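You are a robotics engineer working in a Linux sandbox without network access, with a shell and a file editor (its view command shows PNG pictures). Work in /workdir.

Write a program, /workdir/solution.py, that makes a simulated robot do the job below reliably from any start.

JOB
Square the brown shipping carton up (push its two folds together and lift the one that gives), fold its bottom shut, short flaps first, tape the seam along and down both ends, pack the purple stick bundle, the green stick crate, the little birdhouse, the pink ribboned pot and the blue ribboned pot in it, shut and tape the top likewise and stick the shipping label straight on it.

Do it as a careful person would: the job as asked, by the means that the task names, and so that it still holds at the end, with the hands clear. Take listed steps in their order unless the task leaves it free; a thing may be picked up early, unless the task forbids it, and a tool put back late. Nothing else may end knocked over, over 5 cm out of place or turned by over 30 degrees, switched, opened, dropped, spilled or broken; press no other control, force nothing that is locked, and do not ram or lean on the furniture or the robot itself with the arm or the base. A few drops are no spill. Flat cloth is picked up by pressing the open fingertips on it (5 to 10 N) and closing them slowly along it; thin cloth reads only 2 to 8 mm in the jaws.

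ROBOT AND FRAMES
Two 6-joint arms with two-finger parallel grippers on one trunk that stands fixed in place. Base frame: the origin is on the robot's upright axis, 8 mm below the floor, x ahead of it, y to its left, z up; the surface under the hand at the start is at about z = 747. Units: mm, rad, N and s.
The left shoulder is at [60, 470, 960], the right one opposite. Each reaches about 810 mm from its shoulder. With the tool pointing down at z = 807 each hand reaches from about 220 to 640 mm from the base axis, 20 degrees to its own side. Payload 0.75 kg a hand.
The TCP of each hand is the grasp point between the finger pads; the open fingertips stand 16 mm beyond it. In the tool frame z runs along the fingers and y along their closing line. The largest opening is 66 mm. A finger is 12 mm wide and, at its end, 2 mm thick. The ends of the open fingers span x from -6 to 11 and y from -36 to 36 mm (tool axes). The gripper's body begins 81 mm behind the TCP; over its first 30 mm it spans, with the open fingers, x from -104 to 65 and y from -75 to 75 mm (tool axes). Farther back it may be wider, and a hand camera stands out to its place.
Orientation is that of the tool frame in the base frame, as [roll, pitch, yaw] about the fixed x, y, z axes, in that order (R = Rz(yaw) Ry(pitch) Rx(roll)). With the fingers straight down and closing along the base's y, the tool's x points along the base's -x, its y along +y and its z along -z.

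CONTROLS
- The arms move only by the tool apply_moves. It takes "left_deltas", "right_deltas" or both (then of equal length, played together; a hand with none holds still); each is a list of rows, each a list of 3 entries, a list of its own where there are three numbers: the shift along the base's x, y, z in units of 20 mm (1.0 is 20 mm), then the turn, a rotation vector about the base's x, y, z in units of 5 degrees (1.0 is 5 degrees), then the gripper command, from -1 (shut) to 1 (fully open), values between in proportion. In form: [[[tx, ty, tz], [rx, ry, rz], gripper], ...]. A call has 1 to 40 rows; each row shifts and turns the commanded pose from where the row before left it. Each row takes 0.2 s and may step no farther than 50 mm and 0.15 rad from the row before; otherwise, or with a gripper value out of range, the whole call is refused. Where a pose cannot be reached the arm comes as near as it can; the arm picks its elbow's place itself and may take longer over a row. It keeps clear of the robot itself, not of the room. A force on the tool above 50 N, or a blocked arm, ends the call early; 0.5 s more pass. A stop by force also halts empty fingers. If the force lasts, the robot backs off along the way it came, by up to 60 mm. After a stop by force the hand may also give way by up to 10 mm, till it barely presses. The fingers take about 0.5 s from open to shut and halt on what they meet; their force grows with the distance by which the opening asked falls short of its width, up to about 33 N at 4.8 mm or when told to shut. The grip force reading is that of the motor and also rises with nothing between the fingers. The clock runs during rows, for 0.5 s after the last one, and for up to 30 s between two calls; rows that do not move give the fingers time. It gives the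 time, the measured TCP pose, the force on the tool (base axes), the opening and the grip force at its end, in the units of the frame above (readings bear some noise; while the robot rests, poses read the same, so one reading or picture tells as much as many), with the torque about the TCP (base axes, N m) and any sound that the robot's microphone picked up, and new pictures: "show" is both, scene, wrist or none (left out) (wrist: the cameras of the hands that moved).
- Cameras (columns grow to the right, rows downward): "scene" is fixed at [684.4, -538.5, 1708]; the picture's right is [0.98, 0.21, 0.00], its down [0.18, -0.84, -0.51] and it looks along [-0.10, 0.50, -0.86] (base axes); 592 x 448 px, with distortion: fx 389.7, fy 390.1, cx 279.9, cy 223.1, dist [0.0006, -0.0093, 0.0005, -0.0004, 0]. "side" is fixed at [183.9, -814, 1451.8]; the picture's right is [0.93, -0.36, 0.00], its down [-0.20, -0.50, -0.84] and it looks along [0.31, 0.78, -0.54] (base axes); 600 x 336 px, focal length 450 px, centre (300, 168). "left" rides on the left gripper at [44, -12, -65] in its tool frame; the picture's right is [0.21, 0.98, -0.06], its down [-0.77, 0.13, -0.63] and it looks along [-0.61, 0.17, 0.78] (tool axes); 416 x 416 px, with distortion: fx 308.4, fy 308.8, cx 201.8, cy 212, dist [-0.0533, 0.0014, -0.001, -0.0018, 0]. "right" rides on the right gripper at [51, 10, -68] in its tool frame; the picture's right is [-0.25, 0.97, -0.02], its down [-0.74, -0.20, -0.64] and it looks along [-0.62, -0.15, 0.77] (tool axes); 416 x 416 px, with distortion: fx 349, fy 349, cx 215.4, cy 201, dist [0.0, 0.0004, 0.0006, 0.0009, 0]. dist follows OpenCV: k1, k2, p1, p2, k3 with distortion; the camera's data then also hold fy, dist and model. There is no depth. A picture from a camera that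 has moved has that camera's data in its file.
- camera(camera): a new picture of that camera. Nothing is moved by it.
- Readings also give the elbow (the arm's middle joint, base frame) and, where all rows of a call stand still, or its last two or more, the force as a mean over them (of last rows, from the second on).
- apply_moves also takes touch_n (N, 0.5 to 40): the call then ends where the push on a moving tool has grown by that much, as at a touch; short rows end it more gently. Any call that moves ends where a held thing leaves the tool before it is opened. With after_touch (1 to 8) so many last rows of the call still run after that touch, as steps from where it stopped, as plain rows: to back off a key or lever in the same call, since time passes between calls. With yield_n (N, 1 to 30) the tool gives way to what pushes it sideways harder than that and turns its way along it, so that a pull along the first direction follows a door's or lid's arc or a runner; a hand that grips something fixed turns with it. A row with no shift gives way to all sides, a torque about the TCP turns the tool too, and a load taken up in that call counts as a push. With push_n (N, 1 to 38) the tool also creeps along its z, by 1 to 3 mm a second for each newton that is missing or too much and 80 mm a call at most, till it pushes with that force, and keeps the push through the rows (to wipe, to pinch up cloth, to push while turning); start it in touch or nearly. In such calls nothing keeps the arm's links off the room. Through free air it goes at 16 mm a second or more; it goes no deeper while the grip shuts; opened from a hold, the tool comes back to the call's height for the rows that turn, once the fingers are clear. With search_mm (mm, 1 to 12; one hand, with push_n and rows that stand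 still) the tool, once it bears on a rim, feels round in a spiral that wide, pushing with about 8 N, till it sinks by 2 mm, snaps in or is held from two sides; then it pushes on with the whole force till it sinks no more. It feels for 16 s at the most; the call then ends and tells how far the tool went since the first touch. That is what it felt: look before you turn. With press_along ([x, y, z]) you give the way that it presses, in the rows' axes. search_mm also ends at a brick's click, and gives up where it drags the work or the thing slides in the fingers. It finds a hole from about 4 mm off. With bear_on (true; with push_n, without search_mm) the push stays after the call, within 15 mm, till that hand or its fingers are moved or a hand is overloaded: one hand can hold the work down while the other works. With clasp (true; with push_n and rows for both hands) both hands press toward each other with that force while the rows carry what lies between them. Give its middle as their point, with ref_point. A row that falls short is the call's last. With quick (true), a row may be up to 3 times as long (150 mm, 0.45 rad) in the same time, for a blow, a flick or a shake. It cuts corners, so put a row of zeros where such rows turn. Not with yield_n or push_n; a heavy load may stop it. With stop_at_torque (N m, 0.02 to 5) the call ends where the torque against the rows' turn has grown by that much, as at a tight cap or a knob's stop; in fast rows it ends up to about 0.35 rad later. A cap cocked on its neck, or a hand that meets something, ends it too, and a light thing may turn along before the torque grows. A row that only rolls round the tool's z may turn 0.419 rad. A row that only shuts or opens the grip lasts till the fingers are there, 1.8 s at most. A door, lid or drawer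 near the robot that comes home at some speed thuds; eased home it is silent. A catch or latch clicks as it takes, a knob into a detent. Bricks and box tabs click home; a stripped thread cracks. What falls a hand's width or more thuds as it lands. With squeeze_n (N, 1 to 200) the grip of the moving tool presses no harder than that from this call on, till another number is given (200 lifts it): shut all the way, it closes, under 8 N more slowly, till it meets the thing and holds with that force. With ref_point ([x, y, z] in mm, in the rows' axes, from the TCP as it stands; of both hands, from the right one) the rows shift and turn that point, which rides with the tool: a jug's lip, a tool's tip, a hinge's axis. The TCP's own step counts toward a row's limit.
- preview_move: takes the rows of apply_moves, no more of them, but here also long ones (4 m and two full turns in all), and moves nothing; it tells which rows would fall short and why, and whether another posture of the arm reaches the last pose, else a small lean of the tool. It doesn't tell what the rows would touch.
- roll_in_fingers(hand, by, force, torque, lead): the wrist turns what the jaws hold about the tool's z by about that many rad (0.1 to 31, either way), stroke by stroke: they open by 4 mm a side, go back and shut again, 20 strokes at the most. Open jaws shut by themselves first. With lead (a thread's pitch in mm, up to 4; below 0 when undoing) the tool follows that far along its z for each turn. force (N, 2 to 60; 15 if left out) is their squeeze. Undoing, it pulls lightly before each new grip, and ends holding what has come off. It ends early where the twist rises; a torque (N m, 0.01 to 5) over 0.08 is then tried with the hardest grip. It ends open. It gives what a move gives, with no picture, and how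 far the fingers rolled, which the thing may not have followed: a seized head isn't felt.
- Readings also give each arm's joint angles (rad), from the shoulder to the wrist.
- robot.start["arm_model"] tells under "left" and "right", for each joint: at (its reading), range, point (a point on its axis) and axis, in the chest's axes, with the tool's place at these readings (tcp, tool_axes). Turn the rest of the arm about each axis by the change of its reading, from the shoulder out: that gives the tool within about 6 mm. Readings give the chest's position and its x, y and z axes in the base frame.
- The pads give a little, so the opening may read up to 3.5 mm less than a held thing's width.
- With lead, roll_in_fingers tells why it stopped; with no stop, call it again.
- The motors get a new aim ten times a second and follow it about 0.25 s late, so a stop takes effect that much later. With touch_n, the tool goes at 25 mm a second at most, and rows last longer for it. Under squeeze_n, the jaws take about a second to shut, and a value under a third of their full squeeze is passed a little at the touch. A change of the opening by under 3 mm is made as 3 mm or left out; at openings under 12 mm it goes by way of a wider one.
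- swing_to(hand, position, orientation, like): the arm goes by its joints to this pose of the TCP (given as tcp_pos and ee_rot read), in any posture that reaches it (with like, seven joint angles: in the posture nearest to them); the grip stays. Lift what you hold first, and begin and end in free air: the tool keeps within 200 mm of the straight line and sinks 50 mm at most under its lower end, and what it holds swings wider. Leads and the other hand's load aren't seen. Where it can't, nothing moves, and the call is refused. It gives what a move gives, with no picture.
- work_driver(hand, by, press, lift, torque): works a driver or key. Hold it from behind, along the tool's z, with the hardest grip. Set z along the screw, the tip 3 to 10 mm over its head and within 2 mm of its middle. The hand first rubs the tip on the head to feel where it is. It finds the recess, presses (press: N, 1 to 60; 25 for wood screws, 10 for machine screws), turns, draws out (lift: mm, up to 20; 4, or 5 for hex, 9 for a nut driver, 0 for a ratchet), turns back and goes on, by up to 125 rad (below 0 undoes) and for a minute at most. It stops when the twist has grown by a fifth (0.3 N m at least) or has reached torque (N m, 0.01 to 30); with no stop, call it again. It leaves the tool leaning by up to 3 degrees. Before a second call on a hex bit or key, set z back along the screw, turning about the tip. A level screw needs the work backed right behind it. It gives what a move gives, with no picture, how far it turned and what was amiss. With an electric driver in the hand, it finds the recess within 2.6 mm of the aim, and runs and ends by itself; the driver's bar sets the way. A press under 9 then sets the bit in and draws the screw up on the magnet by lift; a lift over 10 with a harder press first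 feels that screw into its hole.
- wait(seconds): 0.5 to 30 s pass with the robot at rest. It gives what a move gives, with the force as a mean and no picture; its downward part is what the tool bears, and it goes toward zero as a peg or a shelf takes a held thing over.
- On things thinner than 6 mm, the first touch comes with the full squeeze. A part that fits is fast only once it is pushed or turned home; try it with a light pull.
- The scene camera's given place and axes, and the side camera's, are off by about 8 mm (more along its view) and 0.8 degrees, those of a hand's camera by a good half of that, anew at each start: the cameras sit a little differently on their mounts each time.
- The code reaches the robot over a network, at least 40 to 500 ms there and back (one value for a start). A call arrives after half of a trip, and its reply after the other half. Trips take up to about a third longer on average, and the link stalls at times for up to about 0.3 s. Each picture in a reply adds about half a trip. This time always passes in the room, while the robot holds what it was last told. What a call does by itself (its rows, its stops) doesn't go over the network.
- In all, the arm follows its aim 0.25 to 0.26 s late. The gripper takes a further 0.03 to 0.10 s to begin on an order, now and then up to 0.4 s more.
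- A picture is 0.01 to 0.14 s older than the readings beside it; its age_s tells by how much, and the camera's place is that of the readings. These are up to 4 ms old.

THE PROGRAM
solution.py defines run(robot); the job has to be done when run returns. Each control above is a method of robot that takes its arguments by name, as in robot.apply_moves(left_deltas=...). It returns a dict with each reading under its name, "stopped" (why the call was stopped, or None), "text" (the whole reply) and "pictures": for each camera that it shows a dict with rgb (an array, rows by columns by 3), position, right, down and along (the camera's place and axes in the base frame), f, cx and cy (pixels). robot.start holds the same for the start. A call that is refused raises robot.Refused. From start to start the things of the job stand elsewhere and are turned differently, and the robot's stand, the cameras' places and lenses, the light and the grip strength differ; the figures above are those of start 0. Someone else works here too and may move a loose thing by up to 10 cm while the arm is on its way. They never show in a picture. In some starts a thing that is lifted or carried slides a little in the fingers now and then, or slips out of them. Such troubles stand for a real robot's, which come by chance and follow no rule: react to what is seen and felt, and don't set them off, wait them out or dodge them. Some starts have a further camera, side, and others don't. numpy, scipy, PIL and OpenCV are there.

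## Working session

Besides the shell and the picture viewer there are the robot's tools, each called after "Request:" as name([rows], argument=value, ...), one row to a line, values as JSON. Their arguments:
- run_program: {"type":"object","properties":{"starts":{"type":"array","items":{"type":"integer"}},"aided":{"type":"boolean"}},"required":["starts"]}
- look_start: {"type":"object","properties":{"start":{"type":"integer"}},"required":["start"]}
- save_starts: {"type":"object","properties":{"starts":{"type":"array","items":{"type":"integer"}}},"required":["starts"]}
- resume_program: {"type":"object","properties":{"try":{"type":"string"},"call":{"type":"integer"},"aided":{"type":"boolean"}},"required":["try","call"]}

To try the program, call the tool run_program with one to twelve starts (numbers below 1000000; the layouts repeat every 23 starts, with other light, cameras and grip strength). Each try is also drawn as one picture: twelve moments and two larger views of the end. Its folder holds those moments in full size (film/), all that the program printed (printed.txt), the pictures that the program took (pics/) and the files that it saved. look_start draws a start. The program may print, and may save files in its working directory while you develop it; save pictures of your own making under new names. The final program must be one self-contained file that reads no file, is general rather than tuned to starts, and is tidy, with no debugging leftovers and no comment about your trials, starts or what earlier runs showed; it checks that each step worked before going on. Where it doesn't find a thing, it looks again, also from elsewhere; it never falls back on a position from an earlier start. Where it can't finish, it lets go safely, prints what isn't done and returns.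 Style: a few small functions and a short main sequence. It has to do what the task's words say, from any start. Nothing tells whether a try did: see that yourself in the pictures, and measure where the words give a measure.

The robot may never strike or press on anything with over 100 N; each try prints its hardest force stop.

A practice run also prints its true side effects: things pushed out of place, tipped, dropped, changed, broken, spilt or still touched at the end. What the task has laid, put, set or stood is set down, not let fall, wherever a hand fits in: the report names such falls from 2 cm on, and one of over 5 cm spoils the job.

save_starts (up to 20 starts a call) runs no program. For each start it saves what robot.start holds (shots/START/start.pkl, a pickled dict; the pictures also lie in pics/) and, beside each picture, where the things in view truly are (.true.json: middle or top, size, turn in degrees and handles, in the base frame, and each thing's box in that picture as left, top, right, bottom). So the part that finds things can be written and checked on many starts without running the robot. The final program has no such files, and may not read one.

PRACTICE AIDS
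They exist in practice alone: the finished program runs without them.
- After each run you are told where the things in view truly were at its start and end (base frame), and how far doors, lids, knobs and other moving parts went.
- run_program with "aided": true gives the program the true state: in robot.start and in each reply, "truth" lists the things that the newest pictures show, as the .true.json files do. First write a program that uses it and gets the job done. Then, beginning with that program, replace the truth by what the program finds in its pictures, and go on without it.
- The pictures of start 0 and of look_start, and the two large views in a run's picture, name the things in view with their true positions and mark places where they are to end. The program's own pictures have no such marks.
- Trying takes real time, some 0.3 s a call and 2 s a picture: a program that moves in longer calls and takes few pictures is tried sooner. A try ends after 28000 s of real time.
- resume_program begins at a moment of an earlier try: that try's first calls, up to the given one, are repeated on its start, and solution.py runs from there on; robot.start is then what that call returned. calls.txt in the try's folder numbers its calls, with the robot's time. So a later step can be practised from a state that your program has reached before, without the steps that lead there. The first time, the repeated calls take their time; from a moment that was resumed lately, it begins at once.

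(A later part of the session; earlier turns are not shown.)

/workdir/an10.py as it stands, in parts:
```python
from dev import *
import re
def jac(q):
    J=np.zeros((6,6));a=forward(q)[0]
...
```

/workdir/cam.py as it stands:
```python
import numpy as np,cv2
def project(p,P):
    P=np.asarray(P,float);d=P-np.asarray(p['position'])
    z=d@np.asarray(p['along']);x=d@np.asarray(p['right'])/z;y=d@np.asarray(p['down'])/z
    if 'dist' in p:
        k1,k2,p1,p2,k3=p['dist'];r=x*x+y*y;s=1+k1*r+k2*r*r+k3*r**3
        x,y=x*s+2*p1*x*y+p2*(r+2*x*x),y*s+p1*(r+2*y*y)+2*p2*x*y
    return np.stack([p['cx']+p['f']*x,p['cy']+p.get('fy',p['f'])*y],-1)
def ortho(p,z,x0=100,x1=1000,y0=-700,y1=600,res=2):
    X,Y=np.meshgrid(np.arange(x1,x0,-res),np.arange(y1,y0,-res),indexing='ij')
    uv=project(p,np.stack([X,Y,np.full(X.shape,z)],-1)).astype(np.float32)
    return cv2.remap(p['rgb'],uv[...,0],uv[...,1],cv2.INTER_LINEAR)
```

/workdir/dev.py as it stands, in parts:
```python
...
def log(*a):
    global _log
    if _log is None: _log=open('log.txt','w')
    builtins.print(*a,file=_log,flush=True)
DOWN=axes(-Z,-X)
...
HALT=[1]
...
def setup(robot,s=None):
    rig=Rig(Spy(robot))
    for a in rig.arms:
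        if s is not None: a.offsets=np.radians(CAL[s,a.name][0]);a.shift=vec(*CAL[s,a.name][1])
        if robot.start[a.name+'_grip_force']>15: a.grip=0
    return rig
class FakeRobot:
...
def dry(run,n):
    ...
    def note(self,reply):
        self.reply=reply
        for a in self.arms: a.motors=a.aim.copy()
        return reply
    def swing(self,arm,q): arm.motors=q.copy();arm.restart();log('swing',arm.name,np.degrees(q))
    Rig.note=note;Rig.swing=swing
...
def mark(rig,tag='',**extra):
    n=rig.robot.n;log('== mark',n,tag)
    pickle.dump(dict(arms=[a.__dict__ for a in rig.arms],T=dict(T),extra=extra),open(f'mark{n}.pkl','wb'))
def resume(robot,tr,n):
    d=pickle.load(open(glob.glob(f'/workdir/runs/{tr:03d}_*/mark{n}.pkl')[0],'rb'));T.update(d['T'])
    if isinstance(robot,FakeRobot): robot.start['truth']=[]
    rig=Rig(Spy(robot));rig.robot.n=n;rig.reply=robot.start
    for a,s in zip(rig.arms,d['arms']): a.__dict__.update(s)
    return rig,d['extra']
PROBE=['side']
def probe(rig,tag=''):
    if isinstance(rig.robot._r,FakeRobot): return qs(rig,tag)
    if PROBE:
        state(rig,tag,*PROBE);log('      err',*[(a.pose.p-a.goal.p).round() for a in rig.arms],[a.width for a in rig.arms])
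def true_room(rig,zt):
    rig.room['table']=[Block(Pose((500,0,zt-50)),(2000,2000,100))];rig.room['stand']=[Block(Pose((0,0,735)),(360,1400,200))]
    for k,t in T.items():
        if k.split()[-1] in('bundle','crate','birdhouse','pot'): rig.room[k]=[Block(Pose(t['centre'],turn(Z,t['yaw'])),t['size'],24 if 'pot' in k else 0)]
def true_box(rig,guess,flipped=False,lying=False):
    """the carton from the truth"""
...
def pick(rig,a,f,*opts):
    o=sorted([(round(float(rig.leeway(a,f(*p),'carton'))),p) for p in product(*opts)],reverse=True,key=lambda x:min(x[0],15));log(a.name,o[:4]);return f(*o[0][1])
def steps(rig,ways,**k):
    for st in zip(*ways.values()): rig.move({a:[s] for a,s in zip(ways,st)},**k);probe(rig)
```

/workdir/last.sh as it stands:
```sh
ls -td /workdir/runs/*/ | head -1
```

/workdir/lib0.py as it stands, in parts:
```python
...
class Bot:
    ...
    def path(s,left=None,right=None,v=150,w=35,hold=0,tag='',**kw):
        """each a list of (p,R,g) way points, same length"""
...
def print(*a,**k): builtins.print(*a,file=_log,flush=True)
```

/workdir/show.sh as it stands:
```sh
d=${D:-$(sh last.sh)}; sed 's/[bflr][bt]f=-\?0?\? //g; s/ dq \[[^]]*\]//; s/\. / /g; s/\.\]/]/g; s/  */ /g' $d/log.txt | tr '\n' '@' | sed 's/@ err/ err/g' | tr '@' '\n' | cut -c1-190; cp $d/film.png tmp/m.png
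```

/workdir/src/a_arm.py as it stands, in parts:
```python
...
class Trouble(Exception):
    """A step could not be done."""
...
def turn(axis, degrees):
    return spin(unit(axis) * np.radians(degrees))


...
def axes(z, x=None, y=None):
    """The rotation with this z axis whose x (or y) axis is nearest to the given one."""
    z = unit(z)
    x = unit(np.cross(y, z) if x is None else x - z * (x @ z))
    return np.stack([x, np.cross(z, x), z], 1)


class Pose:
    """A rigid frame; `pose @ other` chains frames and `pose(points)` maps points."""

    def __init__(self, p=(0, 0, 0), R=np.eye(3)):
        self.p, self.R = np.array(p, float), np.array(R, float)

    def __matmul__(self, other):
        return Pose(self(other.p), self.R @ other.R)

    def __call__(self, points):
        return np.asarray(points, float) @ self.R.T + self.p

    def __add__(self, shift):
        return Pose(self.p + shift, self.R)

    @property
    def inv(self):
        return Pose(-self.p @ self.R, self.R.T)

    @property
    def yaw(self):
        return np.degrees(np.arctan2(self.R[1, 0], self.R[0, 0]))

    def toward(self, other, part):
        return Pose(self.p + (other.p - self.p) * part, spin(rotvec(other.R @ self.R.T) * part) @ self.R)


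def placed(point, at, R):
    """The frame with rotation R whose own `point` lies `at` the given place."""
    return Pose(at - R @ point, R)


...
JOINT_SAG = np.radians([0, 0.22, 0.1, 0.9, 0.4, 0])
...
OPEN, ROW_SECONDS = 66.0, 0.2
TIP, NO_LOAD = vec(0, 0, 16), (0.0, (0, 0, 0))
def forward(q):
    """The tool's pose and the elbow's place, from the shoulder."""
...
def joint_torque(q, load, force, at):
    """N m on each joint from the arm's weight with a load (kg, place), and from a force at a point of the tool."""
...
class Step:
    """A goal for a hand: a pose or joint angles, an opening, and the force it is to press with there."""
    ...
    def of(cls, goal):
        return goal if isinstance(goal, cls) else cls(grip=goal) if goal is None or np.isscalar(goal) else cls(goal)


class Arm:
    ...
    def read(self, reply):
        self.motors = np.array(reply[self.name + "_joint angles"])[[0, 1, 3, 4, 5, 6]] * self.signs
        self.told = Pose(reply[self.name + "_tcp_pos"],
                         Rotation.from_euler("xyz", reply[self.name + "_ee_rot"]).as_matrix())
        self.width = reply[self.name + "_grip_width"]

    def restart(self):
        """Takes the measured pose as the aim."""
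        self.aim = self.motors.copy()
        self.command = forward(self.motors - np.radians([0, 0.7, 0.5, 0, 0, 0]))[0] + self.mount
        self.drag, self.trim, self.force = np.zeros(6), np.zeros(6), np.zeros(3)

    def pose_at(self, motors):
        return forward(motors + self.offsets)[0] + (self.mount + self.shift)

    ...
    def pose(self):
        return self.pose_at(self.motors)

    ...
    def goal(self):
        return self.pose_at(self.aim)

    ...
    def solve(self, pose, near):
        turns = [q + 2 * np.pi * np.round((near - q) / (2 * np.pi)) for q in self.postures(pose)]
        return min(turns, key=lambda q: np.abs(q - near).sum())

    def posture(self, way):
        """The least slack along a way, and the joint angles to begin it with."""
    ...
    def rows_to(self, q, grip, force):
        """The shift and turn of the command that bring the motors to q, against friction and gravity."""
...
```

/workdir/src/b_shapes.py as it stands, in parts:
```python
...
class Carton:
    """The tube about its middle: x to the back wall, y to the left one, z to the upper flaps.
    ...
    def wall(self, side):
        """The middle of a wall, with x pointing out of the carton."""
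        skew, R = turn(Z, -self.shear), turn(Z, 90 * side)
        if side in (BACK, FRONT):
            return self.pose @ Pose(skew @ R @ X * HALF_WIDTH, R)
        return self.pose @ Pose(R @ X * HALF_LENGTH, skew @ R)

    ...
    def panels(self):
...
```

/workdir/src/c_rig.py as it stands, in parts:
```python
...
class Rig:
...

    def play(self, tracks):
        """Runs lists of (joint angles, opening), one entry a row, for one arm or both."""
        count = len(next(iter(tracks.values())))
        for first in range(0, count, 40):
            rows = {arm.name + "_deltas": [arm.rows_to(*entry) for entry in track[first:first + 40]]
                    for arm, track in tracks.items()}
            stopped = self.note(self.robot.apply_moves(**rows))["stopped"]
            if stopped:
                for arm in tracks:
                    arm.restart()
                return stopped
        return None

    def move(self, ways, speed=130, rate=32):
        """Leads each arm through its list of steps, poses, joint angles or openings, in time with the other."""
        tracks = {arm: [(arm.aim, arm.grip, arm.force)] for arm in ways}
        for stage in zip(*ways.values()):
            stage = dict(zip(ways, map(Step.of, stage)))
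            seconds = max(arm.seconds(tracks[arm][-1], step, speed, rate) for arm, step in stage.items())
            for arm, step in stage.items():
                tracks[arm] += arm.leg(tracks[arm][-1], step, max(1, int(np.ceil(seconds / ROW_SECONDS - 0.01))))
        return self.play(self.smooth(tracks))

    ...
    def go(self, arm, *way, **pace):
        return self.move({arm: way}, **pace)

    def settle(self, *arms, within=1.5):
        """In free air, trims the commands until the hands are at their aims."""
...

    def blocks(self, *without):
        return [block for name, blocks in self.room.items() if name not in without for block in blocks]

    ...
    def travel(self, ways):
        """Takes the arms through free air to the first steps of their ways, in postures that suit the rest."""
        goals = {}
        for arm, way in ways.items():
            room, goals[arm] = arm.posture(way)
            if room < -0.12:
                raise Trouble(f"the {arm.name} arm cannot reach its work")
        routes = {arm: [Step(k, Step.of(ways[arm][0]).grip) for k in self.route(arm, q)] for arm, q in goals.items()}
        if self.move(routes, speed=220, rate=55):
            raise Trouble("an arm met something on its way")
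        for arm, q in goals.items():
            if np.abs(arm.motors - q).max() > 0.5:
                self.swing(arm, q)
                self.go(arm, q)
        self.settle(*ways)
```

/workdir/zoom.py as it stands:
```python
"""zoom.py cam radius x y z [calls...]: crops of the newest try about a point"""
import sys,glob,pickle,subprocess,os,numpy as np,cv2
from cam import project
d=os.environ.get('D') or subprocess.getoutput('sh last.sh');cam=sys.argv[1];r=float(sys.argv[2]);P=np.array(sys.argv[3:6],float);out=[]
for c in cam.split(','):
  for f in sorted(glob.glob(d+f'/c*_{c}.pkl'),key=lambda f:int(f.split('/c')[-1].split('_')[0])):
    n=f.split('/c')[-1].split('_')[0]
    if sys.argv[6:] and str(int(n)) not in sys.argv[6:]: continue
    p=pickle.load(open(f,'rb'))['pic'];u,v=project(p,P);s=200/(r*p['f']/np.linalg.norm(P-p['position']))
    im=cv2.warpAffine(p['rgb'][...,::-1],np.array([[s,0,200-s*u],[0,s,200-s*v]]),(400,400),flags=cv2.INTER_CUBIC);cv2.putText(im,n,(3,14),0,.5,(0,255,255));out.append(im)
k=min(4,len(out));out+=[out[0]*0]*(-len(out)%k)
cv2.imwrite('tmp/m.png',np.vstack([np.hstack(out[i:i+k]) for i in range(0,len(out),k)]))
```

```bash
cd /workdir && cat > src/g_fold.py <<'E'


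# ---------------------------------------------------------------- folding the flaps

def on_flap(box, side, roll, angle, opening, lean=0, force=0, slant=0, along=0, reach=73):
    """A step with the outer fingertip on a flap; the hand leans outward, and is slanted along the hinge."""
    flap = box.flap(side, angle)
    R = box.wall(side).R @ turn(Y, lean) @ turn(X, -slant) @ axes(-Z, y=X * roll)
    finger = pad(roll, max(opening, CARD)) + X * roll * np.clip(slant / 6, -6, 6)
    return Step(placed(finger, flap((CARD / 2, along, reach)), R), opening, -flap.R[:, 0] * force)


def raised(step, height, opening=None):
    return Step(step.to + Z * height, step.grip if opening is None else opening)


def tucking(found, box, side, slant, roll):
    """The way of a hand that pinches a short flap, squares the tube at its place, folds the flap in and leaves."""
    pinch = on_flap(found, side, roll, found.upper[side], 0, slant=slant)
    rows = [(0, 0, 0, 0), (15, 0, 0, 0), (17, 30, 0, 2), (28, 34, 3, 3), (45, 34, 10, 4), (65, 26, 20, 5),
            (85, 16, 27, 5), (103, 16, 25, 6), (95, 16, 25, 5), (70, 16, 20, 0)]
    way = [on_flap(box, side, roll, *row, np.interp(row[0], (25, 85), (slant, 0))) for row in rows]
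    return [raised(pinch, 45, 45), raised(pinch, 0, 45), 0, 0, 0, *way,
            raised(on_flap(box, side, roll, 50, 16, 20, 0, slant), 62)]


def forking(box, roll):
    """The way of a hand that holds the left flap down with one finger while its jaws bend the back flap over it."""
    def fork(angle, opening, reach, force=0):
        grip = placed(TIP, vec(0, 64, reach), turn(X, -50) @ axes(-Z, y=X * roll))
        return Step(box.flap(BACK, angle) @ grip, opening, -Z * force)

    return [fork(*row) for row in [(0, 56, 108), (0, 56, 50), (0, 56, 5, 5), (0, 14, 5, 5), (22, 11, 6, 5), (44, 11, 9, 5)]]


def closing_front(box, roll):
    """The way of a hand that pushes the front flap shut, opposite the other hand, and bears on it farther off."""
    way = [on_flap(box, FRONT, roll, angle, 0, 35, np.interp(angle, (0, 20, 90), (0, 4, 10)), 20, -40, 62)
           for angle in np.linspace(-15, 90, 8)]
    return [raised(way[0], 50), *way, *[on_flap(box, FRONT, roll, 90, 0, 30, force, 20, 15, 55) for force in (11, 22)]]


def closing_back(box, roll):
    """The way of a hand from the fork until its open jaws stand across the seam, a fingertip on each long flap."""
    rows = [(10, 20, -15, 0, 50, 62, 8), (8, OPEN, 0, 0, 50, 62, 8), (8, OPEN, 0, 0, 50, 58, 62)]
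    rows += [(angle, OPEN, 6, 3 + angle / 12, 50, 55, 66 - angle / 8) for angle in (25, 45, 60, 75, 88)]
    return [on_flap(box, BACK, roll, *row) for row in rows + [(90, OPEN, 0, 24, 50, 55, 54)]]
E
cat > solution.py <<'E'
import sys; sys.path.insert(0,'/workdir')
from dev import *
PROBE[:]=['side','scene']
@halting
def run(robot):
    rig,e=resume(robot,46,81);L,R=rig.arms;zt=735;true_room(rig,zt);b=e['b'];rig.room['carton']=b.panels()
    box=Carton(Pose((400,-45,zt+136),turn(Z,38)))
    w={a:pick(rig,a,lambda *p:tucking(b,box,side,*p),(0,15,-15,30,-30),(1,-1)) for a,side in((L,LEFT),(R,RIGHT))};off=w[R][-2:]
    rig.travel(w);rig.move({a:x[1:2] for a,x in w.items()},speed=60);rig.settle(L,R);rig.move({a:x[2:-2] for a,x in w.items()},speed=60);probe(rig,'tucked')
    rig.go(L,*w[L][-2:]);box=true_box(rig,box).but(shear=0)
    mark(rig,box=box,zt=zt,off=off)
    w=forking(box,1);w2=closing_back(box,1);log(L.posture(w+w2))
    rig.travel({L:w+w2});steps(rig,{L:w[2:]},speed=60)
    rig.go(R,*off);probe(rig,'R off')
    w=pick(rig,R,lambda r:closing_front(box,r),(1,-1));log(w[0].to.R[:,0])
    rig.travel({R:w});steps(rig,{R:w[1:]},speed=60);mark(rig,box=box,zt=zt)
    steps(rig,{L:w2},speed=60);rig.go(R,raised(w[-1],0),raised(w[-1],80));probe(rig,'held');b=true_box(rig,box);mark(rig,box=b,zt=zt)
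if __name__=='__main__': dry(run,19)
E
python3 solution.py
```

```text
left [(16, (0, 1)), (16, (0, -1)), (20, (-15, 1)), (20, (-15, -1))]
right [(25, (-15, -1)), (25, (-30, -1)), (-24, (-15, 1)), (-24, (-30, 1))]
   q tucked [ -58.   29.   76.    5.   51. -100.] [37. 38. 62. 26. 81. -5.]
== mark 85 
(np.float64(0.1538399252284094), array([-0.8,  0.1,  1.7, -0.1,  0.5,  0.2]))
   q  [-47.  16. 108. -29.   9.  32.] [37. 38. 62. 26. 81. -5.]
   q  [-47.  16. 108. -29.   9.  32.] [37. 38. 62. 26. 81. -5.]
   q  [-55.  17. 109.  80.  17. -64.] [37. 38. 62. 26. 81. -5.]
   q  [-62.  21. 109.  99.  36. -70.] [37. 38. 62. 26. 81. -5.]
   q R off [-62.  21. 109.  99.  36. -70.] [37. 23. 64. 21. 77. -0.]
right [(25, (1,)), (25, (-1,))]
[ 0.7 -0.6 -0.3]
   q  [-62.  21. 109.  99.  36. -70.] [ 55.  -3. 116.  20.  30. -93.]
   q  [-62.  21. 109.  99.  36. -70.] [ 54.  -1. 112.  20.  31. -94.]
   q  [-62.  21. 109.  99.  36. -70.] [ 54.   2. 109.  21.  31. -95.]
   q  [-62.  21. 109.  99.  36. -70.] [ 53.   5. 106.  22.  31. -96.]
   q  [-62.  21. 109.  99.  36. -70.] [ 52.   8. 104.  23.  30. -98.]
   q  [-62.  21. 109.  99.  36. -70.] [  52.   11.  103.   24.   29. -100.]
   q  [-62.  21. 109.  99.  36. -70.] [  52.   13.  103.   26.   27. -102.]
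   q  [-62.  21. 109.  99.  36. -70.] [  52.   15.  104.   28.   25. -104.]
   q  [-62.  21. 109.  99.  36. -70.] [  44.   13.  104.   31.   34. -111.]
   q  [-62.  21. 109.  99.  36. -70.] [  44.   13.  104.   31.   34. -111.]
== mark 102 
   q  [-54.  17. 107.  61.  13. -50.] [  44.   13.  104.   31.   34. -111.]
   q  [-52.  16. 106.  -2.  10.   2.] [  44.   13.  104.   31.   34. -111.]
   q  [-53.  12. 100.   3.  19.  -3.] [  44.   13.  104.   31.   34. -111.]
   q  [-53.  13. 100.  -9.  19.   3.] [  44.   13.  104.   31.   34. -111.]
   q  [-56.  14. 101.  -4.  17.  -4.] [  44.   13.  104.   31.   34. -111.]
   q  [-57.  15. 102.  -0.  14.  -7.] [  44.   13.  104.   31.   34. -111.]
   q  [-57.  16. 103.   2.  12. -10.] [  44.   13.  104.   31.   34. -111.]
   q  [-57.  17. 104.   2.  10. -10.] [  44.   13.  104.   31.   34. -111.]
   q  [-59.  18. 104.  34.  11. -39.] [  44.   13.  104.   31.   34. -111.]
   q held [-59.  18. 104.  34.  11. -39.] [  44.    8.   94.   24.   47. -102.]
== mark 112 
```

Request:
resume_program(try="046_start19", call=81, aided=true)

```text
start 19: the program ran to its end; ended at 137 s after 97 calls; force stops 0; side effects: pc carton back bottom is still touched; pc carton front bottom is still touched; picture: runs/049_start19/film.png
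truly, at the start (base frame, mm): brown shipping carton middle [426.0, 81.0, 737.0], turned -95.0 degrees; purple stick bundle middle [285.0, 307.0, 747.0], turned -72.0 degrees; brown shipping carton inside top [381.0, 85.0, 824.0], turned -95.0 degrees; green stick crate middle [371.0, 316.0, 751.0], turned -141.0 degrees; little birdhouse middle [620.0, -34.0, 766.0], turned -118.0 degrees; pink ribboned pot middle [599.0, 199.0, 766.0], turned 133.0 degrees; blue ribboned pot middle [535.0, 296.0, 766.0], turned -168.0 degrees; shipping label middle [673.0, -326.0, 811.0], turned -99.0 degrees; brown shipping carton back wall middle [411.0, -88.0, 747.0], turned to 178.0 degrees (shut 90.0, open 0.0); brown shipping carton back bottom flap middle [318.0, -80.0, 747.0], turned to 0.0 degrees (shut 90.0, open 0.0); brown shipping carton back top flap middle [505.0, -96.0, 747.0], turned to 0.0 degrees (shut 90.0, open 0.0); red tape gun middle [426.0, -342.0, 764.0], turned 0.0 degrees; brown shipping carton front bottom flap middle [332.0, 89.0, 737.0], turned to 0.0 degrees (shut 90.0, open 0.0); brown shipping carton front top flap middle [519.0, 74.0, 737.0], turned to 0.0 degrees (shut 90.0, open 0.0); brown shipping carton left wall middle [428.0, 116.0, 744.0], turned to 2.0 degrees (shut 90.0, open 0.0); brown shipping carton left bottom flap middle [339.0, 124.0, 744.0], turned to 0.0 degrees (shut 90.0, open 0.0)
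truly, at the end (base frame, mm): brown shipping carton middle [377.0, -135.0, 872.0], turned -35.0 degrees; purple stick bundle middle [285.0, 307.0, 747.0], turned -72.0 degrees; brown shipping carton inside top [427.0, -64.0, 916.0], turned -35.0 degrees; green stick crate middle [371.0, 316.0, 751.0], turned -141.0 degrees; little birdhouse middle [620.0, -34.0, 766.0], turned -118.0 degrees; pink ribboned pot middle [599.0, 199.0, 766.0], turned 133.0 degrees; blue ribboned pot middle [535.0, 296.0, 766.0], turned -168.0 degrees; shipping label middle [673.0, -326.0, 811.0], turned -99.0 degrees; brown shipping carton left bottom flap middle [361.0, -16.0, 919.0], turned to 90.0 degrees (shut 90.0, open 0.0); brown shipping carton left wall middle [325.0, 8.0, 872.0], turned to 92.0 degrees (shut 90.0, open 0.0); brown shipping carton back bottom flap middle [447.0, -25.0, 922.0], turned to 90.3 degrees (shut 90.0, open 0.0); brown shipping carton front bottom flap middle [402.0, -100.0, 922.0], turned to 90.3 degrees (shut 90.0, open 0.0); brown shipping carton back wall middle [472.0, 10.0, 872.0], turned to 88.0 degrees (shut 90.0, open 0.0); brown shipping carton right bottom flap middle [488.0, -109.0, 919.0], turned to 90.0 degrees (shut 90.0, open 0.0); brown shipping carton left top flap middle [325.0, 8.0, 782.0], turned to -0.7 degrees (shut 90.0, open 0.0); brown shipping carton back top flap middle [472.0, 10.0, 778.0], turned to -0.2 degrees (shut 90.0, open 0.0)
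truly, parts that move: brown shipping carton back wall turns from 90 (shut) to 0 (open) degrees: 178 at the start, 88 to 178 on the way, 88 at the end; brown shipping carton back bottom flap turns from 90 (shut) to 0 (open) degrees: 0 at the start, -4.6 to 90.3 on the way, 90.3 at the end; brown shipping carton back top flap turns from 90 (shut) to 0 (open) degrees: 0 at the start, -1.9 to 2.5 on the way, -0.2 at the end; brown shipping carton front bottom flap turns from 90 (shut) to 0 (open) degrees: 0 at the start, 0 to 90.3 on the way, 90.3 at the end; brown shipping carton front top flap turns from 90 (shut) to 0 (open) degrees: 0 at the start, -2.3 to 4.2 on the way, -0.3 at the end; brown shipping carton left wall turns from 90 (shut) to 0 (open) degrees: 2 at the start, 2 to 92 on the way, 92 at the end; brown shipping carton left bottom flap turns from 90 (shut) to 0 (open) degrees: 0 at the start, 0 to 97.7 on the way, 90 at the end; brown shipping carton right bottom flap turns from 90 (shut) to 0 (open) degrees: 1.4 at the start, 1.4 to 95.3 on the way, 90 at the end
```

```bash
cd /workdir && sed -i 's/| cut -c1-190/| sed "s, [lr]w=[0-9]*?\\?,,g; s, [bflr][bt]f=-\\?[012]?\\? , ,g; s, [bflr][bt]f=-\\?[012]?\\? , ,g" | cut -c1-190/' show.sh; sh show.sh
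```

```text
left [(16, (0, 1)), (16, (0, -1)), (20, (-15, 1)), (20, (-15, -1))]
right [(25, (-15, -1)), (25, (-30, -1)), (-24, (-15, 1)), (-24, (-30, 1))]
## 92 tucked [322, -91, 872] -57.0 90 lbf=94 rbf=94 bw=92 err [-2 0 3] [-2 -1 1] [15.8, 15.2]
 box moved [-3.5 -0.8 -4.2] res 1.5 yaw 34 [396.5 -45.8 871 ] shear 2 [-1.1 49.4 0.1 94.2]
== mark 95 
(np.float64(0.24692144442764832), array([-0.8, 0.2, 1.7, -0.3, 0.5, 0.4]))
## 99 [323, -91, 872] -56.0 90 lbf=96 rbf=94 bw=91 err [-1 1 -4] [-2 -0 2] [55.4, 15.2]
## 102 [323, -91, 872] -56.0 90 lbf=98 rbf=94 bw=91 err [ 0 2 -5] [-2 -0 2] [14.2, 15.2]
!! STOP call 103 stopped in row 12 (left hand): the held thing left the tool; the commanded pose is now the measured one
## 105 [323, -96, 872] -53.0 90 bbf=10 lbf=97 rbf=94 bw=92 err [0 0 0] [-1 -1 2] [10.6, 15.5]
## 108 [325, -101, 872] -52.0 90 bbf=31 lbf=95 rbf=95 bw=92 err [-4 -1 -1] [ 1 -3 2] [11.9, 15.8]
## 111 R off [326, -102, 872] -52.0 90 bbf=31 lbf=93 rbf=88 bw=92 err [-3 -1 -0] [-0 -1 -5] [11.9, 15.5]
right [(25, (1,)), (25, (-1,))]
[ 0.7 -0.7 -0.3]
## 119 [326, -102, 872] -52.0 90 bbf=31 lbf=93 rbf=88 bw=92 err [-3 -1 -0] [-2 -0 -8] [11.9, 0.0]
## 122 [327, -101, 872] -52.0 90 bbf=31 fbf=3 lbf=93 rbf=88 bw=92 err [-3 -0 -1] [-4 -1 -9] [11.6, 0.0]
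!! STOP call 123 stopped in row 2 (left hand): the held thing left the tool; the commanded pose is now the measured one
## 125 [340, -96, 872] -50.0 90 bbf=31 fbf=9 lbf=92 rbf=88 bw=92 err [ 5 7 -1] [0 0 0] [11.2, 0.0]
## 128 [353, -92, 872] -47.0 90 bbf=32 fbf=16 lbf=91 rbf=88 bw=92 err [11 12 0] [ 1 -4 -4] [10.9, 0.0]
## 131 [353, -92, 872] -47.0 90 bbf=32 fbf=33 lbf=91 rbf=88 bw=92 err [11 12 0] [ 2 -2 1] [10.9, 0.0]
## 134 [352, -93, 872] -47.0 90 bbf=32 fbf=50 lbf=91 rbf=88 bw=92 err [10 11 0] [1 0 2] [11.2, 0.0]
## 137 [349, -96, 872] -47.0 90 bbf=31 fbf=73 lbf=91 rbf=88 bw=92 err [7 8 0] [ 1 -1 1] [11.2, 0.0]
## 140 [348, -98, 872] -47.0 90 bbf=31 fbf=90 lbf=91 rbf=90 ftf=4 bw=92 err [5 7 1] [-2 -1 -0] [11.2, 0.0]
## 143 [372, -127, 872] -38.0 90 bbf=24 fbf=90 lbf=91 rbf=90 bw=88 err [-4 -2 1] [-12 6 2] [11.9, 0.0]
## 146 [372, -128, 872] -38.0 90 bbf=24 fbf=90 lbf=91 rbf=90 bw=88 err [-5 -3 1] [-12 4 1] [11.9, 0.0]
== mark 146 
## 149 [375, -129, 872] -39.0 87 bbf=-5 fbf=90 lbf=90 rbf=90 bw=89 err [6 3 7] [-10 0 3] [21.1, 0.0]
## 152 [377, -135, 872] -34.0 90 fbf=90 lbf=90 rbf=90 bw=91 err [ 8 2 22] [-10 -4 1] [65.7, 0.0]
## 155 [377, -135, 872] -34.0 90 fbf=90 lbf=90 rbf=90 bw=91 err [ 7 2 20] [-10 -4 1] [65.7, 0.0]
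## 158 [377, -135, 872] -34.0 90 bbf=9 fbf=90 lbf=90 rbf=90 bw=91 err [ 2 -0 20] [-10 -4 1] [66.0, 0.0]
## 161 [377, -135, 872] -34.0 90 bbf=20 fbf=90 lbf=90 rbf=90 bw=90 err [ 5 1 22] [-10 -4 1] [66.0, 0.0]
## 164 [377, -135, 872] -34.0 90 bbf=34 fbf=90 lbf=90 rbf=90 bw=90 err [ 4 2 20] [-10 -4 1] [66.0, 0.0]
## 167 [377, -135, 872] -34.0 90 bbf=51 fbf=90 lbf=90 rbf=90 bw=90 err [ 3 3 16] [-10 -4 1] [65.7, 0.0]
## 170 [377, -135, 872] -34.0 90 bbf=69 fbf=90 lbf=90 rbf=90 bw=90 err [-0 -1 18] [-10 -4 1] [64.7, 0.0]
## 173 [377, -135, 872] -35.0 90 bbf=90 fbf=90 lbf=90 rbf=90 bw=88 err [1 9 3] [-10 -4 0] [65.7, 0.0]
## 176 held [377, -135, 872] -35.0 90 bbf=90 fbf=90 lbf=90 rbf=90 bw=88 err [1 9 3] [ 1 -1 1] [65.7, 0.0]
 box moved [ 28 -16.7 20.9] res 1.5 yaw 55 [424.5 -62.5 871 ] shear -2 [90.3 90 90.3 90 ]
== mark 178 
```

```bash
cd /workdir && cat > jq.py <<'E'
import sys,glob,pickle,subprocess,os,numpy as np
d=os.environ.get('D') or subprocess.getoutput('sh last.sh');a=sys.argv[1]
for f in sorted(glob.glob(d+'/c*_scene.pkl')):
    n=int(f.split('/c')[-1].split('_')[0])
    if int(sys.argv[2])<=n<=int(sys.argv[3]):
        r=pickle.load(open(f,'rb'))['read'];s=-1 if a=='left' else 1
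        print(n,np.degrees(np.array(r[a+'_joint angles'])[[0,1,3,4,5,6]]*[s,1,1,s,1,s]).round(),r[a+'_contact_force'])
E
python3 jq.py left 140 176; python3 zoom.py side,scene 170 390 0 950 151 152 154 155 166 167 175 176
```

```text
140 [-59.  20. 110. 106.  32. -74.] [1.0, 0.9, 0.5]
143 [-61.  20. 110. 106.  31. -74.] [-1.8, -7.4, 0.5]
146 [-61.  20. 110. 106.  31. -74.] [-2.2, -7.4, 0.2]
149 [-52.  17. 105.  49.  11. -35.] [3.6, -4.4, -12.9]
152 [-50.  15. 104. -17.  12.  20.] [-2.2, -0.7, -7.3]
155 [-51.  11.  98.  -7.  21.   8.] [-0.6, 2.3, -8.6]
158 [-52.  12.  98. -16.  22.  12.] [-6.1, 11.7, -0.1]
161 [-54.  12. 100. -12.  19.   8.] [5.8, 1.1, 10.6]
164 [-55.  13. 101. -12.  17.   7.] [8.7, -3.1, 14.8]
167 [-56.  14. 103. -13.  14.   8.] [5.8, -4.5, 15.4]
170 [-56.  16. 103. -16.  12.  11.] [5.7, -10.4, 16.2]
173 [-58.  17. 105.  13.  12. -15.] [1.5, -0.7, 19.8]
176 [-58.  17. 105.  14.  12. -16.] [1.1, 0.2, 21.2]
```

View /workdir/tmp/m.png

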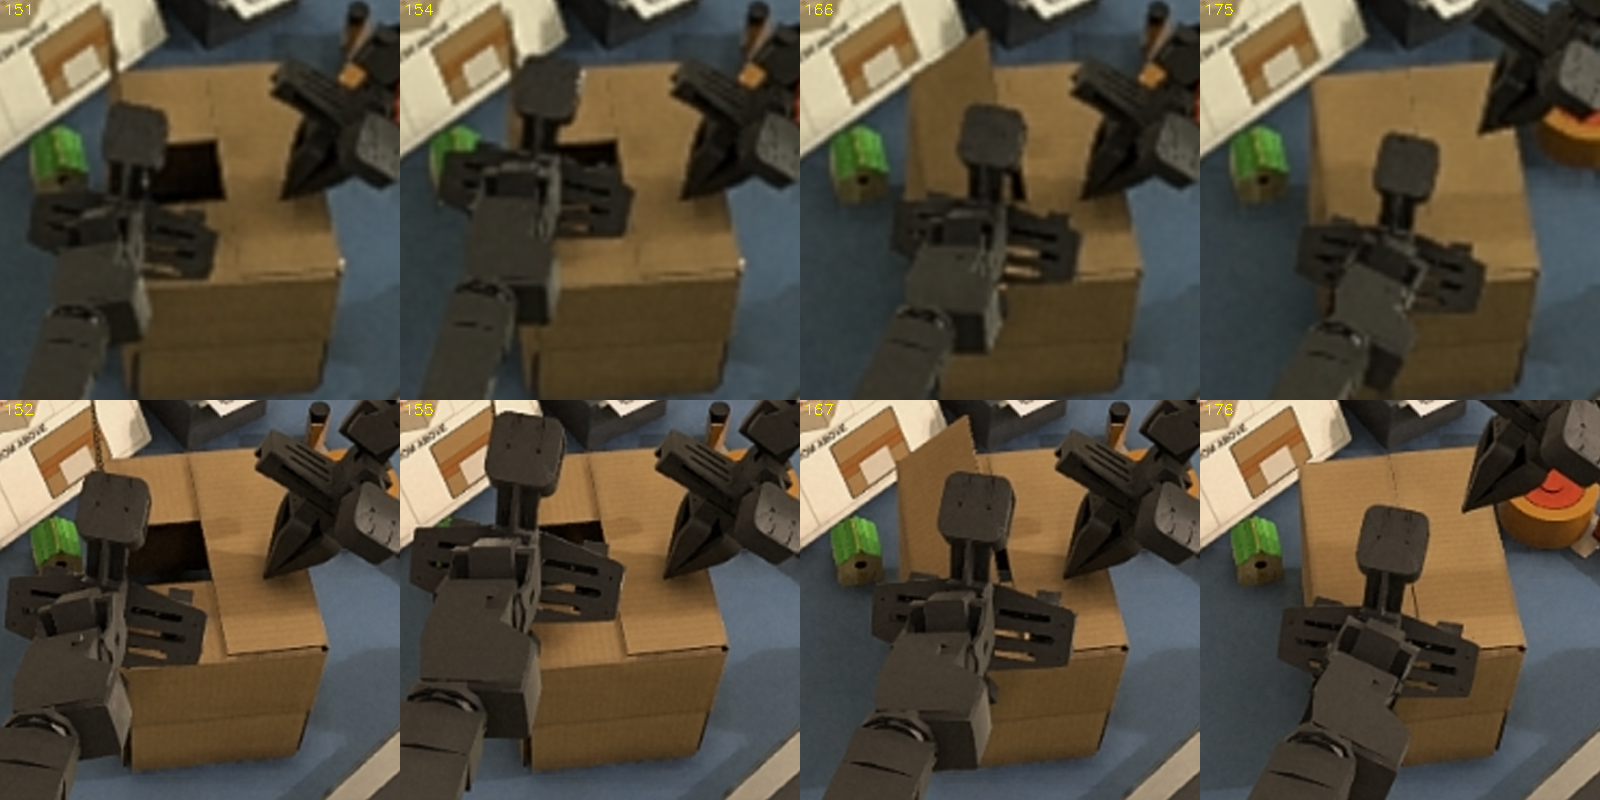

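```bash
cd /workdir && cp solution.py tmp/fold_test.py; cat > solution.py <<'E'
import sys; sys.path.insert(0,'/workdir')
from dev import *
def run(robot):
    rig=setup(robot,19);L,R=rig.arms;HALT.clear()
    def cycle(P):
        rig.move({a:[P[a]+vec(20,20,30),P[a]] for a in P});return {a:(a.pose.p-a.goal.p,np.degrees(a.motors-a.aim)) for a in P}
    first=True
    for x,y,z,d in((380,130,950,1),(300,300,1000,-1),(500,250,920,-1),(380,130,950,-1)):
        P={a:Pose((x,y*a.side,z),turn(X,-a.side*20)@DOWN) for a in rig.arms}
        rig.move({a:[a.solve(P[a],a.aim)] for a in P})
        if first: e=cycle(P)
        for a in P: rig.swing(a,a.aim)
        e0=cycle(P)
        if first: log('start',*[(e[a][0]-e0[a][0],e[a][1]-e0[a][1]) for a in P]);first=False
        pre={a:a.command.p-forward(a.motors)[0].p-a.mount for a in P}
        r=rig.note(rig.robot.apply_moves(left_deltas=[[[0,0,d*.5],[0,0,0],1]]*3,stop_at_torque=.02) if 0 else rig.robot.apply_moves(left_deltas=[[[0,0,d*.5],[0,0,0],1]]*3+[[[0,0,-d*.5],[0,0,0],1]]*3,touch_n=.5))
        for a in P: a.restart();a.command=forward(a.motors)[0]+a.mount
        e1=cycle(P)
        for a in P: log(a.name,'lead before',pre[a],'offset',e1[a][0]-e0[a][0],e1[a][1]-e0[a][1],'e0',e0[a][0],'sag',np.degrees(JOINT_SAG*joint_torque(a.aim,NO_LOAD,Z*0,TIP)[0]),r[a.name+'_contact_force'])
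    log(r['text']);log(rig.robot.preview_move(left_deltas=[[[0,0,0],[0,0,0],1]])['text'])
if __name__=='__main__': dry(run,19)
E
python3 solution.py | tail -3
```

```text
(no output)
```

Request:
run_program(starts=[19], aided=true)

```text
start 19: the program ran to its end; ended at 32 s after 26 calls; force stops 0; side effects: none; picture: runs/050_start19/film.png
truly, at the start (base frame, mm): brown shipping carton middle [426.0, 81.0, 737.0], turned -95.0 degrees; purple stick bundle middle [285.0, 307.0, 747.0], turned -72.0 degrees; brown shipping carton inside top [381.0, 85.0, 824.0], turned -95.0 degrees; green stick crate middle [371.0, 316.0, 751.0], turned -141.0 degrees; little birdhouse middle [620.0, -34.0, 766.0], turned -118.0 degrees; pink ribboned pot middle [599.0, 199.0, 766.0], turned 133.0 degrees; blue ribboned pot middle [535.0, 296.0, 766.0], turned -168.0 degrees; shipping label middle [673.0, -326.0, 811.0], turned -99.0 degrees; brown shipping carton back wall middle [411.0, -88.0, 747.0], turned to 178.0 degrees (shut 90.0, open 0.0); brown shipping carton back bottom flap middle [318.0, -80.0, 747.0], turned to 0.0 degrees (shut 90.0, open 0.0); brown shipping carton back top flap middle [505.0, -96.0, 747.0], turned to 0.0 degrees (shut 90.0, open 0.0); red tape gun middle [426.0, -342.0, 764.0], turned 0.0 degrees; brown shipping carton front bottom flap middle [332.0, 89.0, 737.0], turned to 0.0 degrees (shut 90.0, open 0.0); brown shipping carton front top flap middle [519.0, 74.0, 737.0], turned to 0.0 degrees (shut 90.0, open 0.0); brown shipping carton left wall middle [428.0, 116.0, 744.0], turned to 2.0 degrees (shut 90.0, open 0.0); brown shipping carton left bottom flap middle [339.0, 124.0, 744.0], turned to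 0.0 degrees (shut 90.0, open 0.0)
truly, at the end (base frame, mm): brown shipping carton middle [426.0, 81.0, 737.0], turned -95.0 degrees; purple stick bundle middle [285.0, 307.0, 747.0], turned -72.0 degrees; brown shipping carton inside top [381.0, 85.0, 824.0], turned -95.0 degrees; green stick crate middle [371.0, 316.0, 751.0], turned -141.0 degrees; little birdhouse middle [620.0, -34.0, 766.0], turned -118.0 degrees; pink ribboned pot middle [599.0, 199.0, 766.0], turned 133.0 degrees; blue ribboned pot middle [535.0, 296.0, 766.0], turned -168.0 degrees; shipping label middle [673.0, -326.0, 811.0], turned -99.0 degrees; brown shipping carton back wall middle [411.0, -88.0, 747.0], turned to 178.0 degrees (shut 90.0, open 0.0); brown shipping carton left bottom flap middle [339.0, 124.0, 744.0], turned to 0.0 degrees (shut 90.0, open 0.0); brown shipping carton left wall middle [428.0, 116.0, 744.0], turned to 2.0 degrees (shut 90.0, open 0.0); brown shipping carton back bottom flap middle [318.0, -80.0, 747.0], turned to 0.0 degrees (shut 90.0, open 0.0); brown shipping carton front bottom flap middle [332.0, 89.0, 737.0], turned to 0.0 degrees (shut 90.0, open 0.0); brown shipping carton back top flap middle [505.0, -96.0, 747.0], turned to 0.0 degrees (shut 90.0, open 0.0); brown shipping carton left top flap middle [518.0, 109.0, 744.0], turned to 0.0 degrees (shut 90.0, open 0.0); brown shipping carton front top flap middle [519.0, 74.0, 737.0], turned to 0.0 degrees (shut 90.0, open 0.0)
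truly, parts that move: brown shipping carton back wall turns from 90 (shut) to 0 (open) degrees: 178 at the start, 178 to 178 on the way, 178 at the end; brown shipping carton back bottom flap turns from 90 (shut) to 0 (open) degrees: 0 at the start, 0 to 0 on the way, 0 at the end; brown shipping carton back top flap turns from 90 (shut) to 0 (open) degrees: 0 at the start, 0 to 0 on the way, 0 at the end; brown shipping carton front bottom flap turns from 90 (shut) to 0 (open) degrees: 0 at the start, 0 to 0 on the way, 0 at the end; brown shipping carton front top flap turns from 90 (shut) to 0 (open) degrees: 0 at the start, 0 to 0 on the way, 0 at the end; brown shipping carton left wall turns from 90 (shut) to 0 (open) degrees: 2 at the start, 2 to 2 on the way, 2 at the end; brown shipping carton left bottom flap turns from 90 (shut) to 0 (open) degrees: 0 at the start, 0 to 0 on the way, 0 at the end; brown shipping carton left top flap turns from 90 (shut) to 0 (open) degrees: 0 at the start, 0 to 0 on the way, 0 at the end
```

```bash
cd /workdir && cat $(sh last.sh)/log.txt | sed 's/  */ /g' | grep -v '^left_\|^right_\|^chest'
```

```text
start (array([-1.2, 0.2, 0.3]), array([ 0. , -0.2, 0.2, -0.2, 0. , 0.1])) (array([-0.4, -0.3, 2.9]), array([ 0.1, -0.4, 0. , -0.3, 0.1, 0.3]))
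!! STOP call 6 stopped in row 1 (left hand): the force on the tool changed by as much as was asked; the commanded pose now li
left lead before [-1. -0.9 0.7] offset [ 0.1 0.3 10.1] [ 0.2 -0.8 -0.7 -0.3 1.1 0.1] e0 [-0.1 -0.6 0.3] sag [ 0. 1.3 0.3 0.1 0.1 -0. ] [-4.2, 4.5, -2.7]
right lead before [ 0.9 0.1 19.9] offset [ 2.1 1.9 10.4] [ 0. -0.8 -0.7 0. 0.2 0.2] e0 [-0.5 0.1 -0.5] sag [ 0. 1.3 0.3 -0.1 0.1 0. ] [5.4, 3.5, 2.9]
!! STOP call 12 stopped in row 2 (left hand): the force on the tool changed by as much as was asked; the commanded pose now li
left lead before [-1.8 -1.7 5.4] offset [ 0.2 -2. 6.5] [-0.4 -0.6 -0.6 0.1 0.2 -0.5] e0 [0.3 0.9 1.2] sag [ 0. 0.6 0.3 0.1 0. -0. ] [-1.9, 0.9, -4.9]
right lead before [-1.2 -0.5 6.2] offset [0.4 1. 4.1] [ 0.4 -0.6 -0.3 -0.4 -0.1 0.6] e0 [0.8 0.2 0.7] sag [ 0. 0.6 0.3 -0.1 0. 0. ] [3.2, 2.4, 3.2]
!! STOP call 18 stopped in row 2 (left hand): the force on the tool changed by as much as was asked; the commanded pose now li
left lead before [-0.8 -2.8 20.3] offset [-1. -2.6 13.6] [-0.3 -1.8 0.4 0. -0.4 0.1] e0 [ 1.2 -0.5 1.5] sag [ 0. 1.5 0.3 0.1 0. -0. ] [7.3, -2.0, 0.5]
right lead before [ 1.2 -1.4 21.4] offset [ 2.5 -0.6 9.8] [-0.2 -1.2 0.2 0.3 -0.6 -0.3] e0 [0.9 1.1 1.2] sag [ 0. 1.5 0.3 -0.1 0. 0. ] [-6.1, -2.3, -2.5]
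!! STOP call 24 stopped in row 1 (left hand): the force on the tool changed by as much as was asked; the commanded pose now li
left lead before [-1.7 -2.2 0.8] offset [-1.3 -0.9 9.7] [-0.3 -0.9 -0.6 0.6 0.8 -0.7] e0 [0.2 0.1 0.4] sag [ 0. 1.3 0.3 0.1 0.1 -0. ] [-3.1, 2.4, -3.0]
right lead before [ 0.6 -0.8 18.8] offset [2. 1.2 9.1] [-0.1 -0.7 -0.5 0.2 0.1 -0.1] e0 [-0.2 1.1 0.6] sag [ 0. 1.3 0.3 -0.1 0.1 0. ] [1.5, 1.7, 0.3]
clock: 30.1
left joints allow a turn about the tool's z of: [3.665, -2.443]
stopped in row 1 (left hand): the force on the tool changed by as much as was asked; the commanded pose now lies on the row's line, as far along as the tool got
every row is in reach
```

```bash
cd /workdir && python3 - <<'E'
s=open('src/a_arm.py').read()
s='import re\n'+s
s=s.replace('''        """Takes the measured pose as the aim."""
        self.aim = self.motors.copy()
        self.command = forward(self.motors - np.radians([0, 0.7, 0.5, 0, 0, 0]))[0] + self.mount
''','''        """Takes the measured pose as the aim, as the robot does after a stop."""
        self.aim, self.sure = self.motors.copy(), False
        sag = 0.85 * JOINT_SAG * joint_torque(self.motors, NO_LOAD, Z * 0, TIP)[0]
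        self.command = forward(self.motors - sag)[0] + self.mount
''')
s=s.replace('''    def pose_at(self''','''    @property
    def row(self):
        return self.aim, self.grip, self.force

    def pose_at(self''')
open('src/a_arm.py','w').write(s)
s=open('src/c_rig.py').read()
i=s.index('    def play');j=s.index('    def move')
s=s[:i]+'''    def play(self, tracks):
        """Runs lists of (joint angles, opening, force), one entry a row; an arm without a list keeps its aim."""
        count, done = len(next(iter(tracks.values()))), 0
        tracks = {arm: tracks.get(arm, [arm.row] * count) for arm in self.arms}
        while done < count:
            rows = {arm.name + "_deltas": [arm.rows_to(*entry) for entry in track[done:done + 40]]
                    for arm, track in tracks.items()}
            stopped = self.note(self.robot.apply_moves(**rows))["stopped"]
            if not stopped:
                done += 40
                continue
            for arm in self.arms:
                arm.restart()
            if "left the tool" not in stopped:
                raise Trouble(stopped)
            done = min(done + int(re.search(r"\\d+|$", stopped)[0] or 40) - 1, count - 1)

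'''+s[j:]
s=s.replace('[(arm.aim, arm.grip, arm.force)]','[arm.row]').replace('return self.play(','self.play(').replace('return self.move(','self.move(')
i=s.index('    def swing');j=s.index('    def blocks')
s=s[:i]+'''    def swing(self, arm):
        """Tells the robot the arm's command and posture outright, where rows only tell changes."""
        self.note(self.robot.swing_to(hand=arm.name, position=arm.command.p.tolist(),
                                      orientation=Rotation.from_matrix(arm.command.R).as_euler("xyz").tolist(),
                                      like=np.insert(arm.aim * arm.signs, 2, 0).tolist()))
        arm.sure = True

'''+s[j:]
i=s.index('        if self.move(routes')
s=s[:i]+'''        self.move(routes, speed=220, rate=55)
        for arm in ways:
            if not arm.sure or np.abs(arm.motors - arm.aim).max() > 0.5:
                self.swing(arm)
        self.settle(*ways)
'''
open('src/c_rig.py','w').write(s)
s=open('dev.py').read()
s=s.replace("def swing(self,arm,q): arm.motors=q.copy();arm.restart();log('swing',arm.name,np.degrees(q))","def swing(self,arm): arm.sure=True")
open('dev.py','w').write(s)
s=open('src/g_fold.py').read()
i=s.index('def closing_front')
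s=s[:i]+'''def closing_front(box, roll):
    """The way of a hand that pushes the front flap shut, opposite the other hand, bears on it and leaves."""
    rows = [(angle, np.interp(angle, (-5, 15, 90), (0, 4.5, 10))) for angle in np.linspace(-15, 90, 8)]
    way = [on_flap(box, FRONT, roll, angle, 0, 35, force, 25, -22, 62) for angle, force in rows + [(90, 18), (90, 0)]]
    return [raised(way[0], 50), *way, raised(way[-1], 80)]


def closing_back(box, roll):
    """The way of a hand from the fork until its open jaws stand across the seam, a fingertip on each long flap."""
    rows = [(15, 20, -20, 0, 50, 62, 12), (5, OPEN, 0, 0, 50, 62, 14), (8, OPEN, 0, 0, 50, 62, 62)]
    rows += [(angle, OPEN, 6, 3 + angle / 12, 50, 62, 66 - angle / 8) for angle in (25, 45, 60, 75, 88)]
    return [on_flap(box, BACK, roll, *row) for row in rows + [(90, OPEN, 0, 24, 50, 62, 54)]]


def braced(rig, arm, way, **pace):
    """Leads one arm along a way while the other stays where it is and takes up the sideways push."""
    other = rig.arms[arm is rig.left]
    forces = [other.force * Z - Step.of(step).force * (X + Y) for step in way]
    rig.move({arm: way, other: [Step(other.aim, None, force) for force in forces]}, **pace)
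'''
open('src/g_fold.py','w').write(s)
s=open('tmp/fold_test.py').read()
s=s.replace("steps(rig,{R:w[1:]},speed=60);","[(braced(rig,R,[x],speed=60),probe(rig)) for x in w[1:-2]];")
s=s.replace("steps(rig,{L:w2},speed=60);rig.go(R,raised(w[-1],0),raised(w[-1],80))","[(braced(rig,L,[x],speed=60),probe(rig)) for x in w2];rig.go(R,*w[-2:])")
open('solution.py','w').write(s)
E
python3 solution.py | tail -3
```

```text
   q held [-60.  17. 106.  36.  11. -41.] [  47.    9.   97.   32.   40. -108.]
== mark 111 
```

Request:
resume_program(try="046_start19", call=81, aided=true)

```text
start 19: the program ran to its end; ended at 139 s after 100 calls; force stops 0; side effects: pc carton back bottom is still touched; pc carton front bottom is still touched; picture: runs/051_start19/film.png
truly, at the start (base frame, mm): brown shipping carton middle [426.0, 81.0, 737.0], turned -95.0 degrees; purple stick bundle middle [285.0, 307.0, 747.0], turned -72.0 degrees; brown shipping carton inside top [381.0, 85.0, 824.0], turned -95.0 degrees; green stick crate middle [371.0, 316.0, 751.0], turned -141.0 degrees; little birdhouse middle [620.0, -34.0, 766.0], turned -118.0 degrees; pink ribboned pot middle [599.0, 199.0, 766.0], turned 133.0 degrees; blue ribboned pot middle [535.0, 296.0, 766.0], turned -168.0 degrees; shipping label middle [673.0, -326.0, 811.0], turned -99.0 degrees; brown shipping carton back wall middle [411.0, -88.0, 747.0], turned to 178.0 degrees (shut 90.0, open 0.0); brown shipping carton back bottom flap middle [318.0, -80.0, 747.0], turned to 0.0 degrees (shut 90.0, open 0.0); brown shipping carton back top flap middle [505.0, -96.0, 747.0], turned to 0.0 degrees (shut 90.0, open 0.0); red tape gun middle [426.0, -342.0, 764.0], turned 0.0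 degrees; brown shipping carton front bottom flap middle [332.0, 89.0, 737.0], turned to 0.0 degrees (shut 90.0, open 0.0); brown shipping carton front top flap middle [519.0, 74.0, 737.0], turned to 0.0 degrees (shut 90.0, open 0.0); brown shipping carton left wall middle [428.0, 116.0, 744.0], turned to 2.0 degrees (shut 90.0, open 0.0); brown shipping carton left bottom flap middle [339.0, 124.0, 744.0], turned to 0.0 degrees (shut 90.0, open 0.0)
truly, at the end (base frame, mm): brown shipping carton middle [343.0, -106.0, 872.0], turned -46.0 degrees; purple stick bundle middle [285.0, 307.0, 747.0], turned -72.0 degrees; brown shipping carton inside top [405.0, -45.0, 916.0], turned -46.0 degrees; green stick crate middle [371.0, 316.0, 751.0], turned -141.0 degrees; little birdhouse middle [620.0, -34.0, 766.0], turned -118.0 degrees; pink ribboned pot middle [599.0, 199.0, 766.0], turned 133.0 degrees; blue ribboned pot middle [535.0, 296.0, 766.0], turned -168.0 degrees; shipping label middle [673.0, -326.0, 811.0], turned -99.0 degrees; brown shipping carton left bottom flap middle [350.0, 10.0, 919.0], turned to 90.0 degrees (shut 90.0, open 0.0); brown shipping carton left wall middle [320.0, 41.0, 872.0], turned to 89.2 degrees (shut 90.0, open 0.0); brown shipping carton front bottom flap middle [373.0, -76.0, 922.0], turned to 90.3 degrees (shut 90.0, open 0.0); brown shipping carton back bottom flap middle [438.0, -17.0, 922.0], turned to 90.3 degrees (shut 90.0, open 0.0); brown shipping carton back wall middle [468.0, 14.0, 872.0], turned to 90.8 degrees (shut 90.0, open 0.0); brown shipping carton right bottom flap middle [461.0, -102.0, 919.0], turned to 90.0 degrees (shut 90.0, open 0.0); brown shipping carton left top flap middle [320.0, 41.0, 782.0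], turned to -0.7 degrees (shut 90.0, open 0.0); brown shipping carton front top flap middle [343.0, -106.0, 778.0], turned to 0.4 degrees (shut 90.0, open 0.0)
truly, parts that move: brown shipping carton back wall turns from 90 (shut) to 0 (open) degrees: 178 at the start, 90.8 to 178 on the way, 90.8 at the end; brown shipping carton back bottom flap turns from 90 (shut) to 0 (open) degrees: 0 at the start, -1.4 to 90.3 on the way, 90.3 at the end; brown shipping carton back top flap turns from 90 (shut) to 0 (open) degrees: 0 at the start, -1.6 to 0.5 on the way, -1.6 at the end; brown shipping carton front bottom flap turns from 90 (shut) to 0 (open) degrees: 0 at the start, 0 to 90.3 on the way, 90.3 at the end; brown shipping carton front top flap turns from 90 (shut) to 0 (open) degrees: 0 at the start, 0 to 0.9 on the way, 0.4 at the end; brown shipping carton left wall turns from 90 (shut) to 0 (open) degrees: 2 at the start, 2 to 89.2 on the way, 89.2 at the end; brown shipping carton left bottom flap turns from 90 (shut) to 0 (open) degrees: 0 at the start, 0 to 98 on the way, 90 at the end; brown shipping carton right bottom flap turns from 90 (shut) to 0 (open) degrees: 1.4 at the start, 1.4 to 99 on the way, 90 at the end
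```

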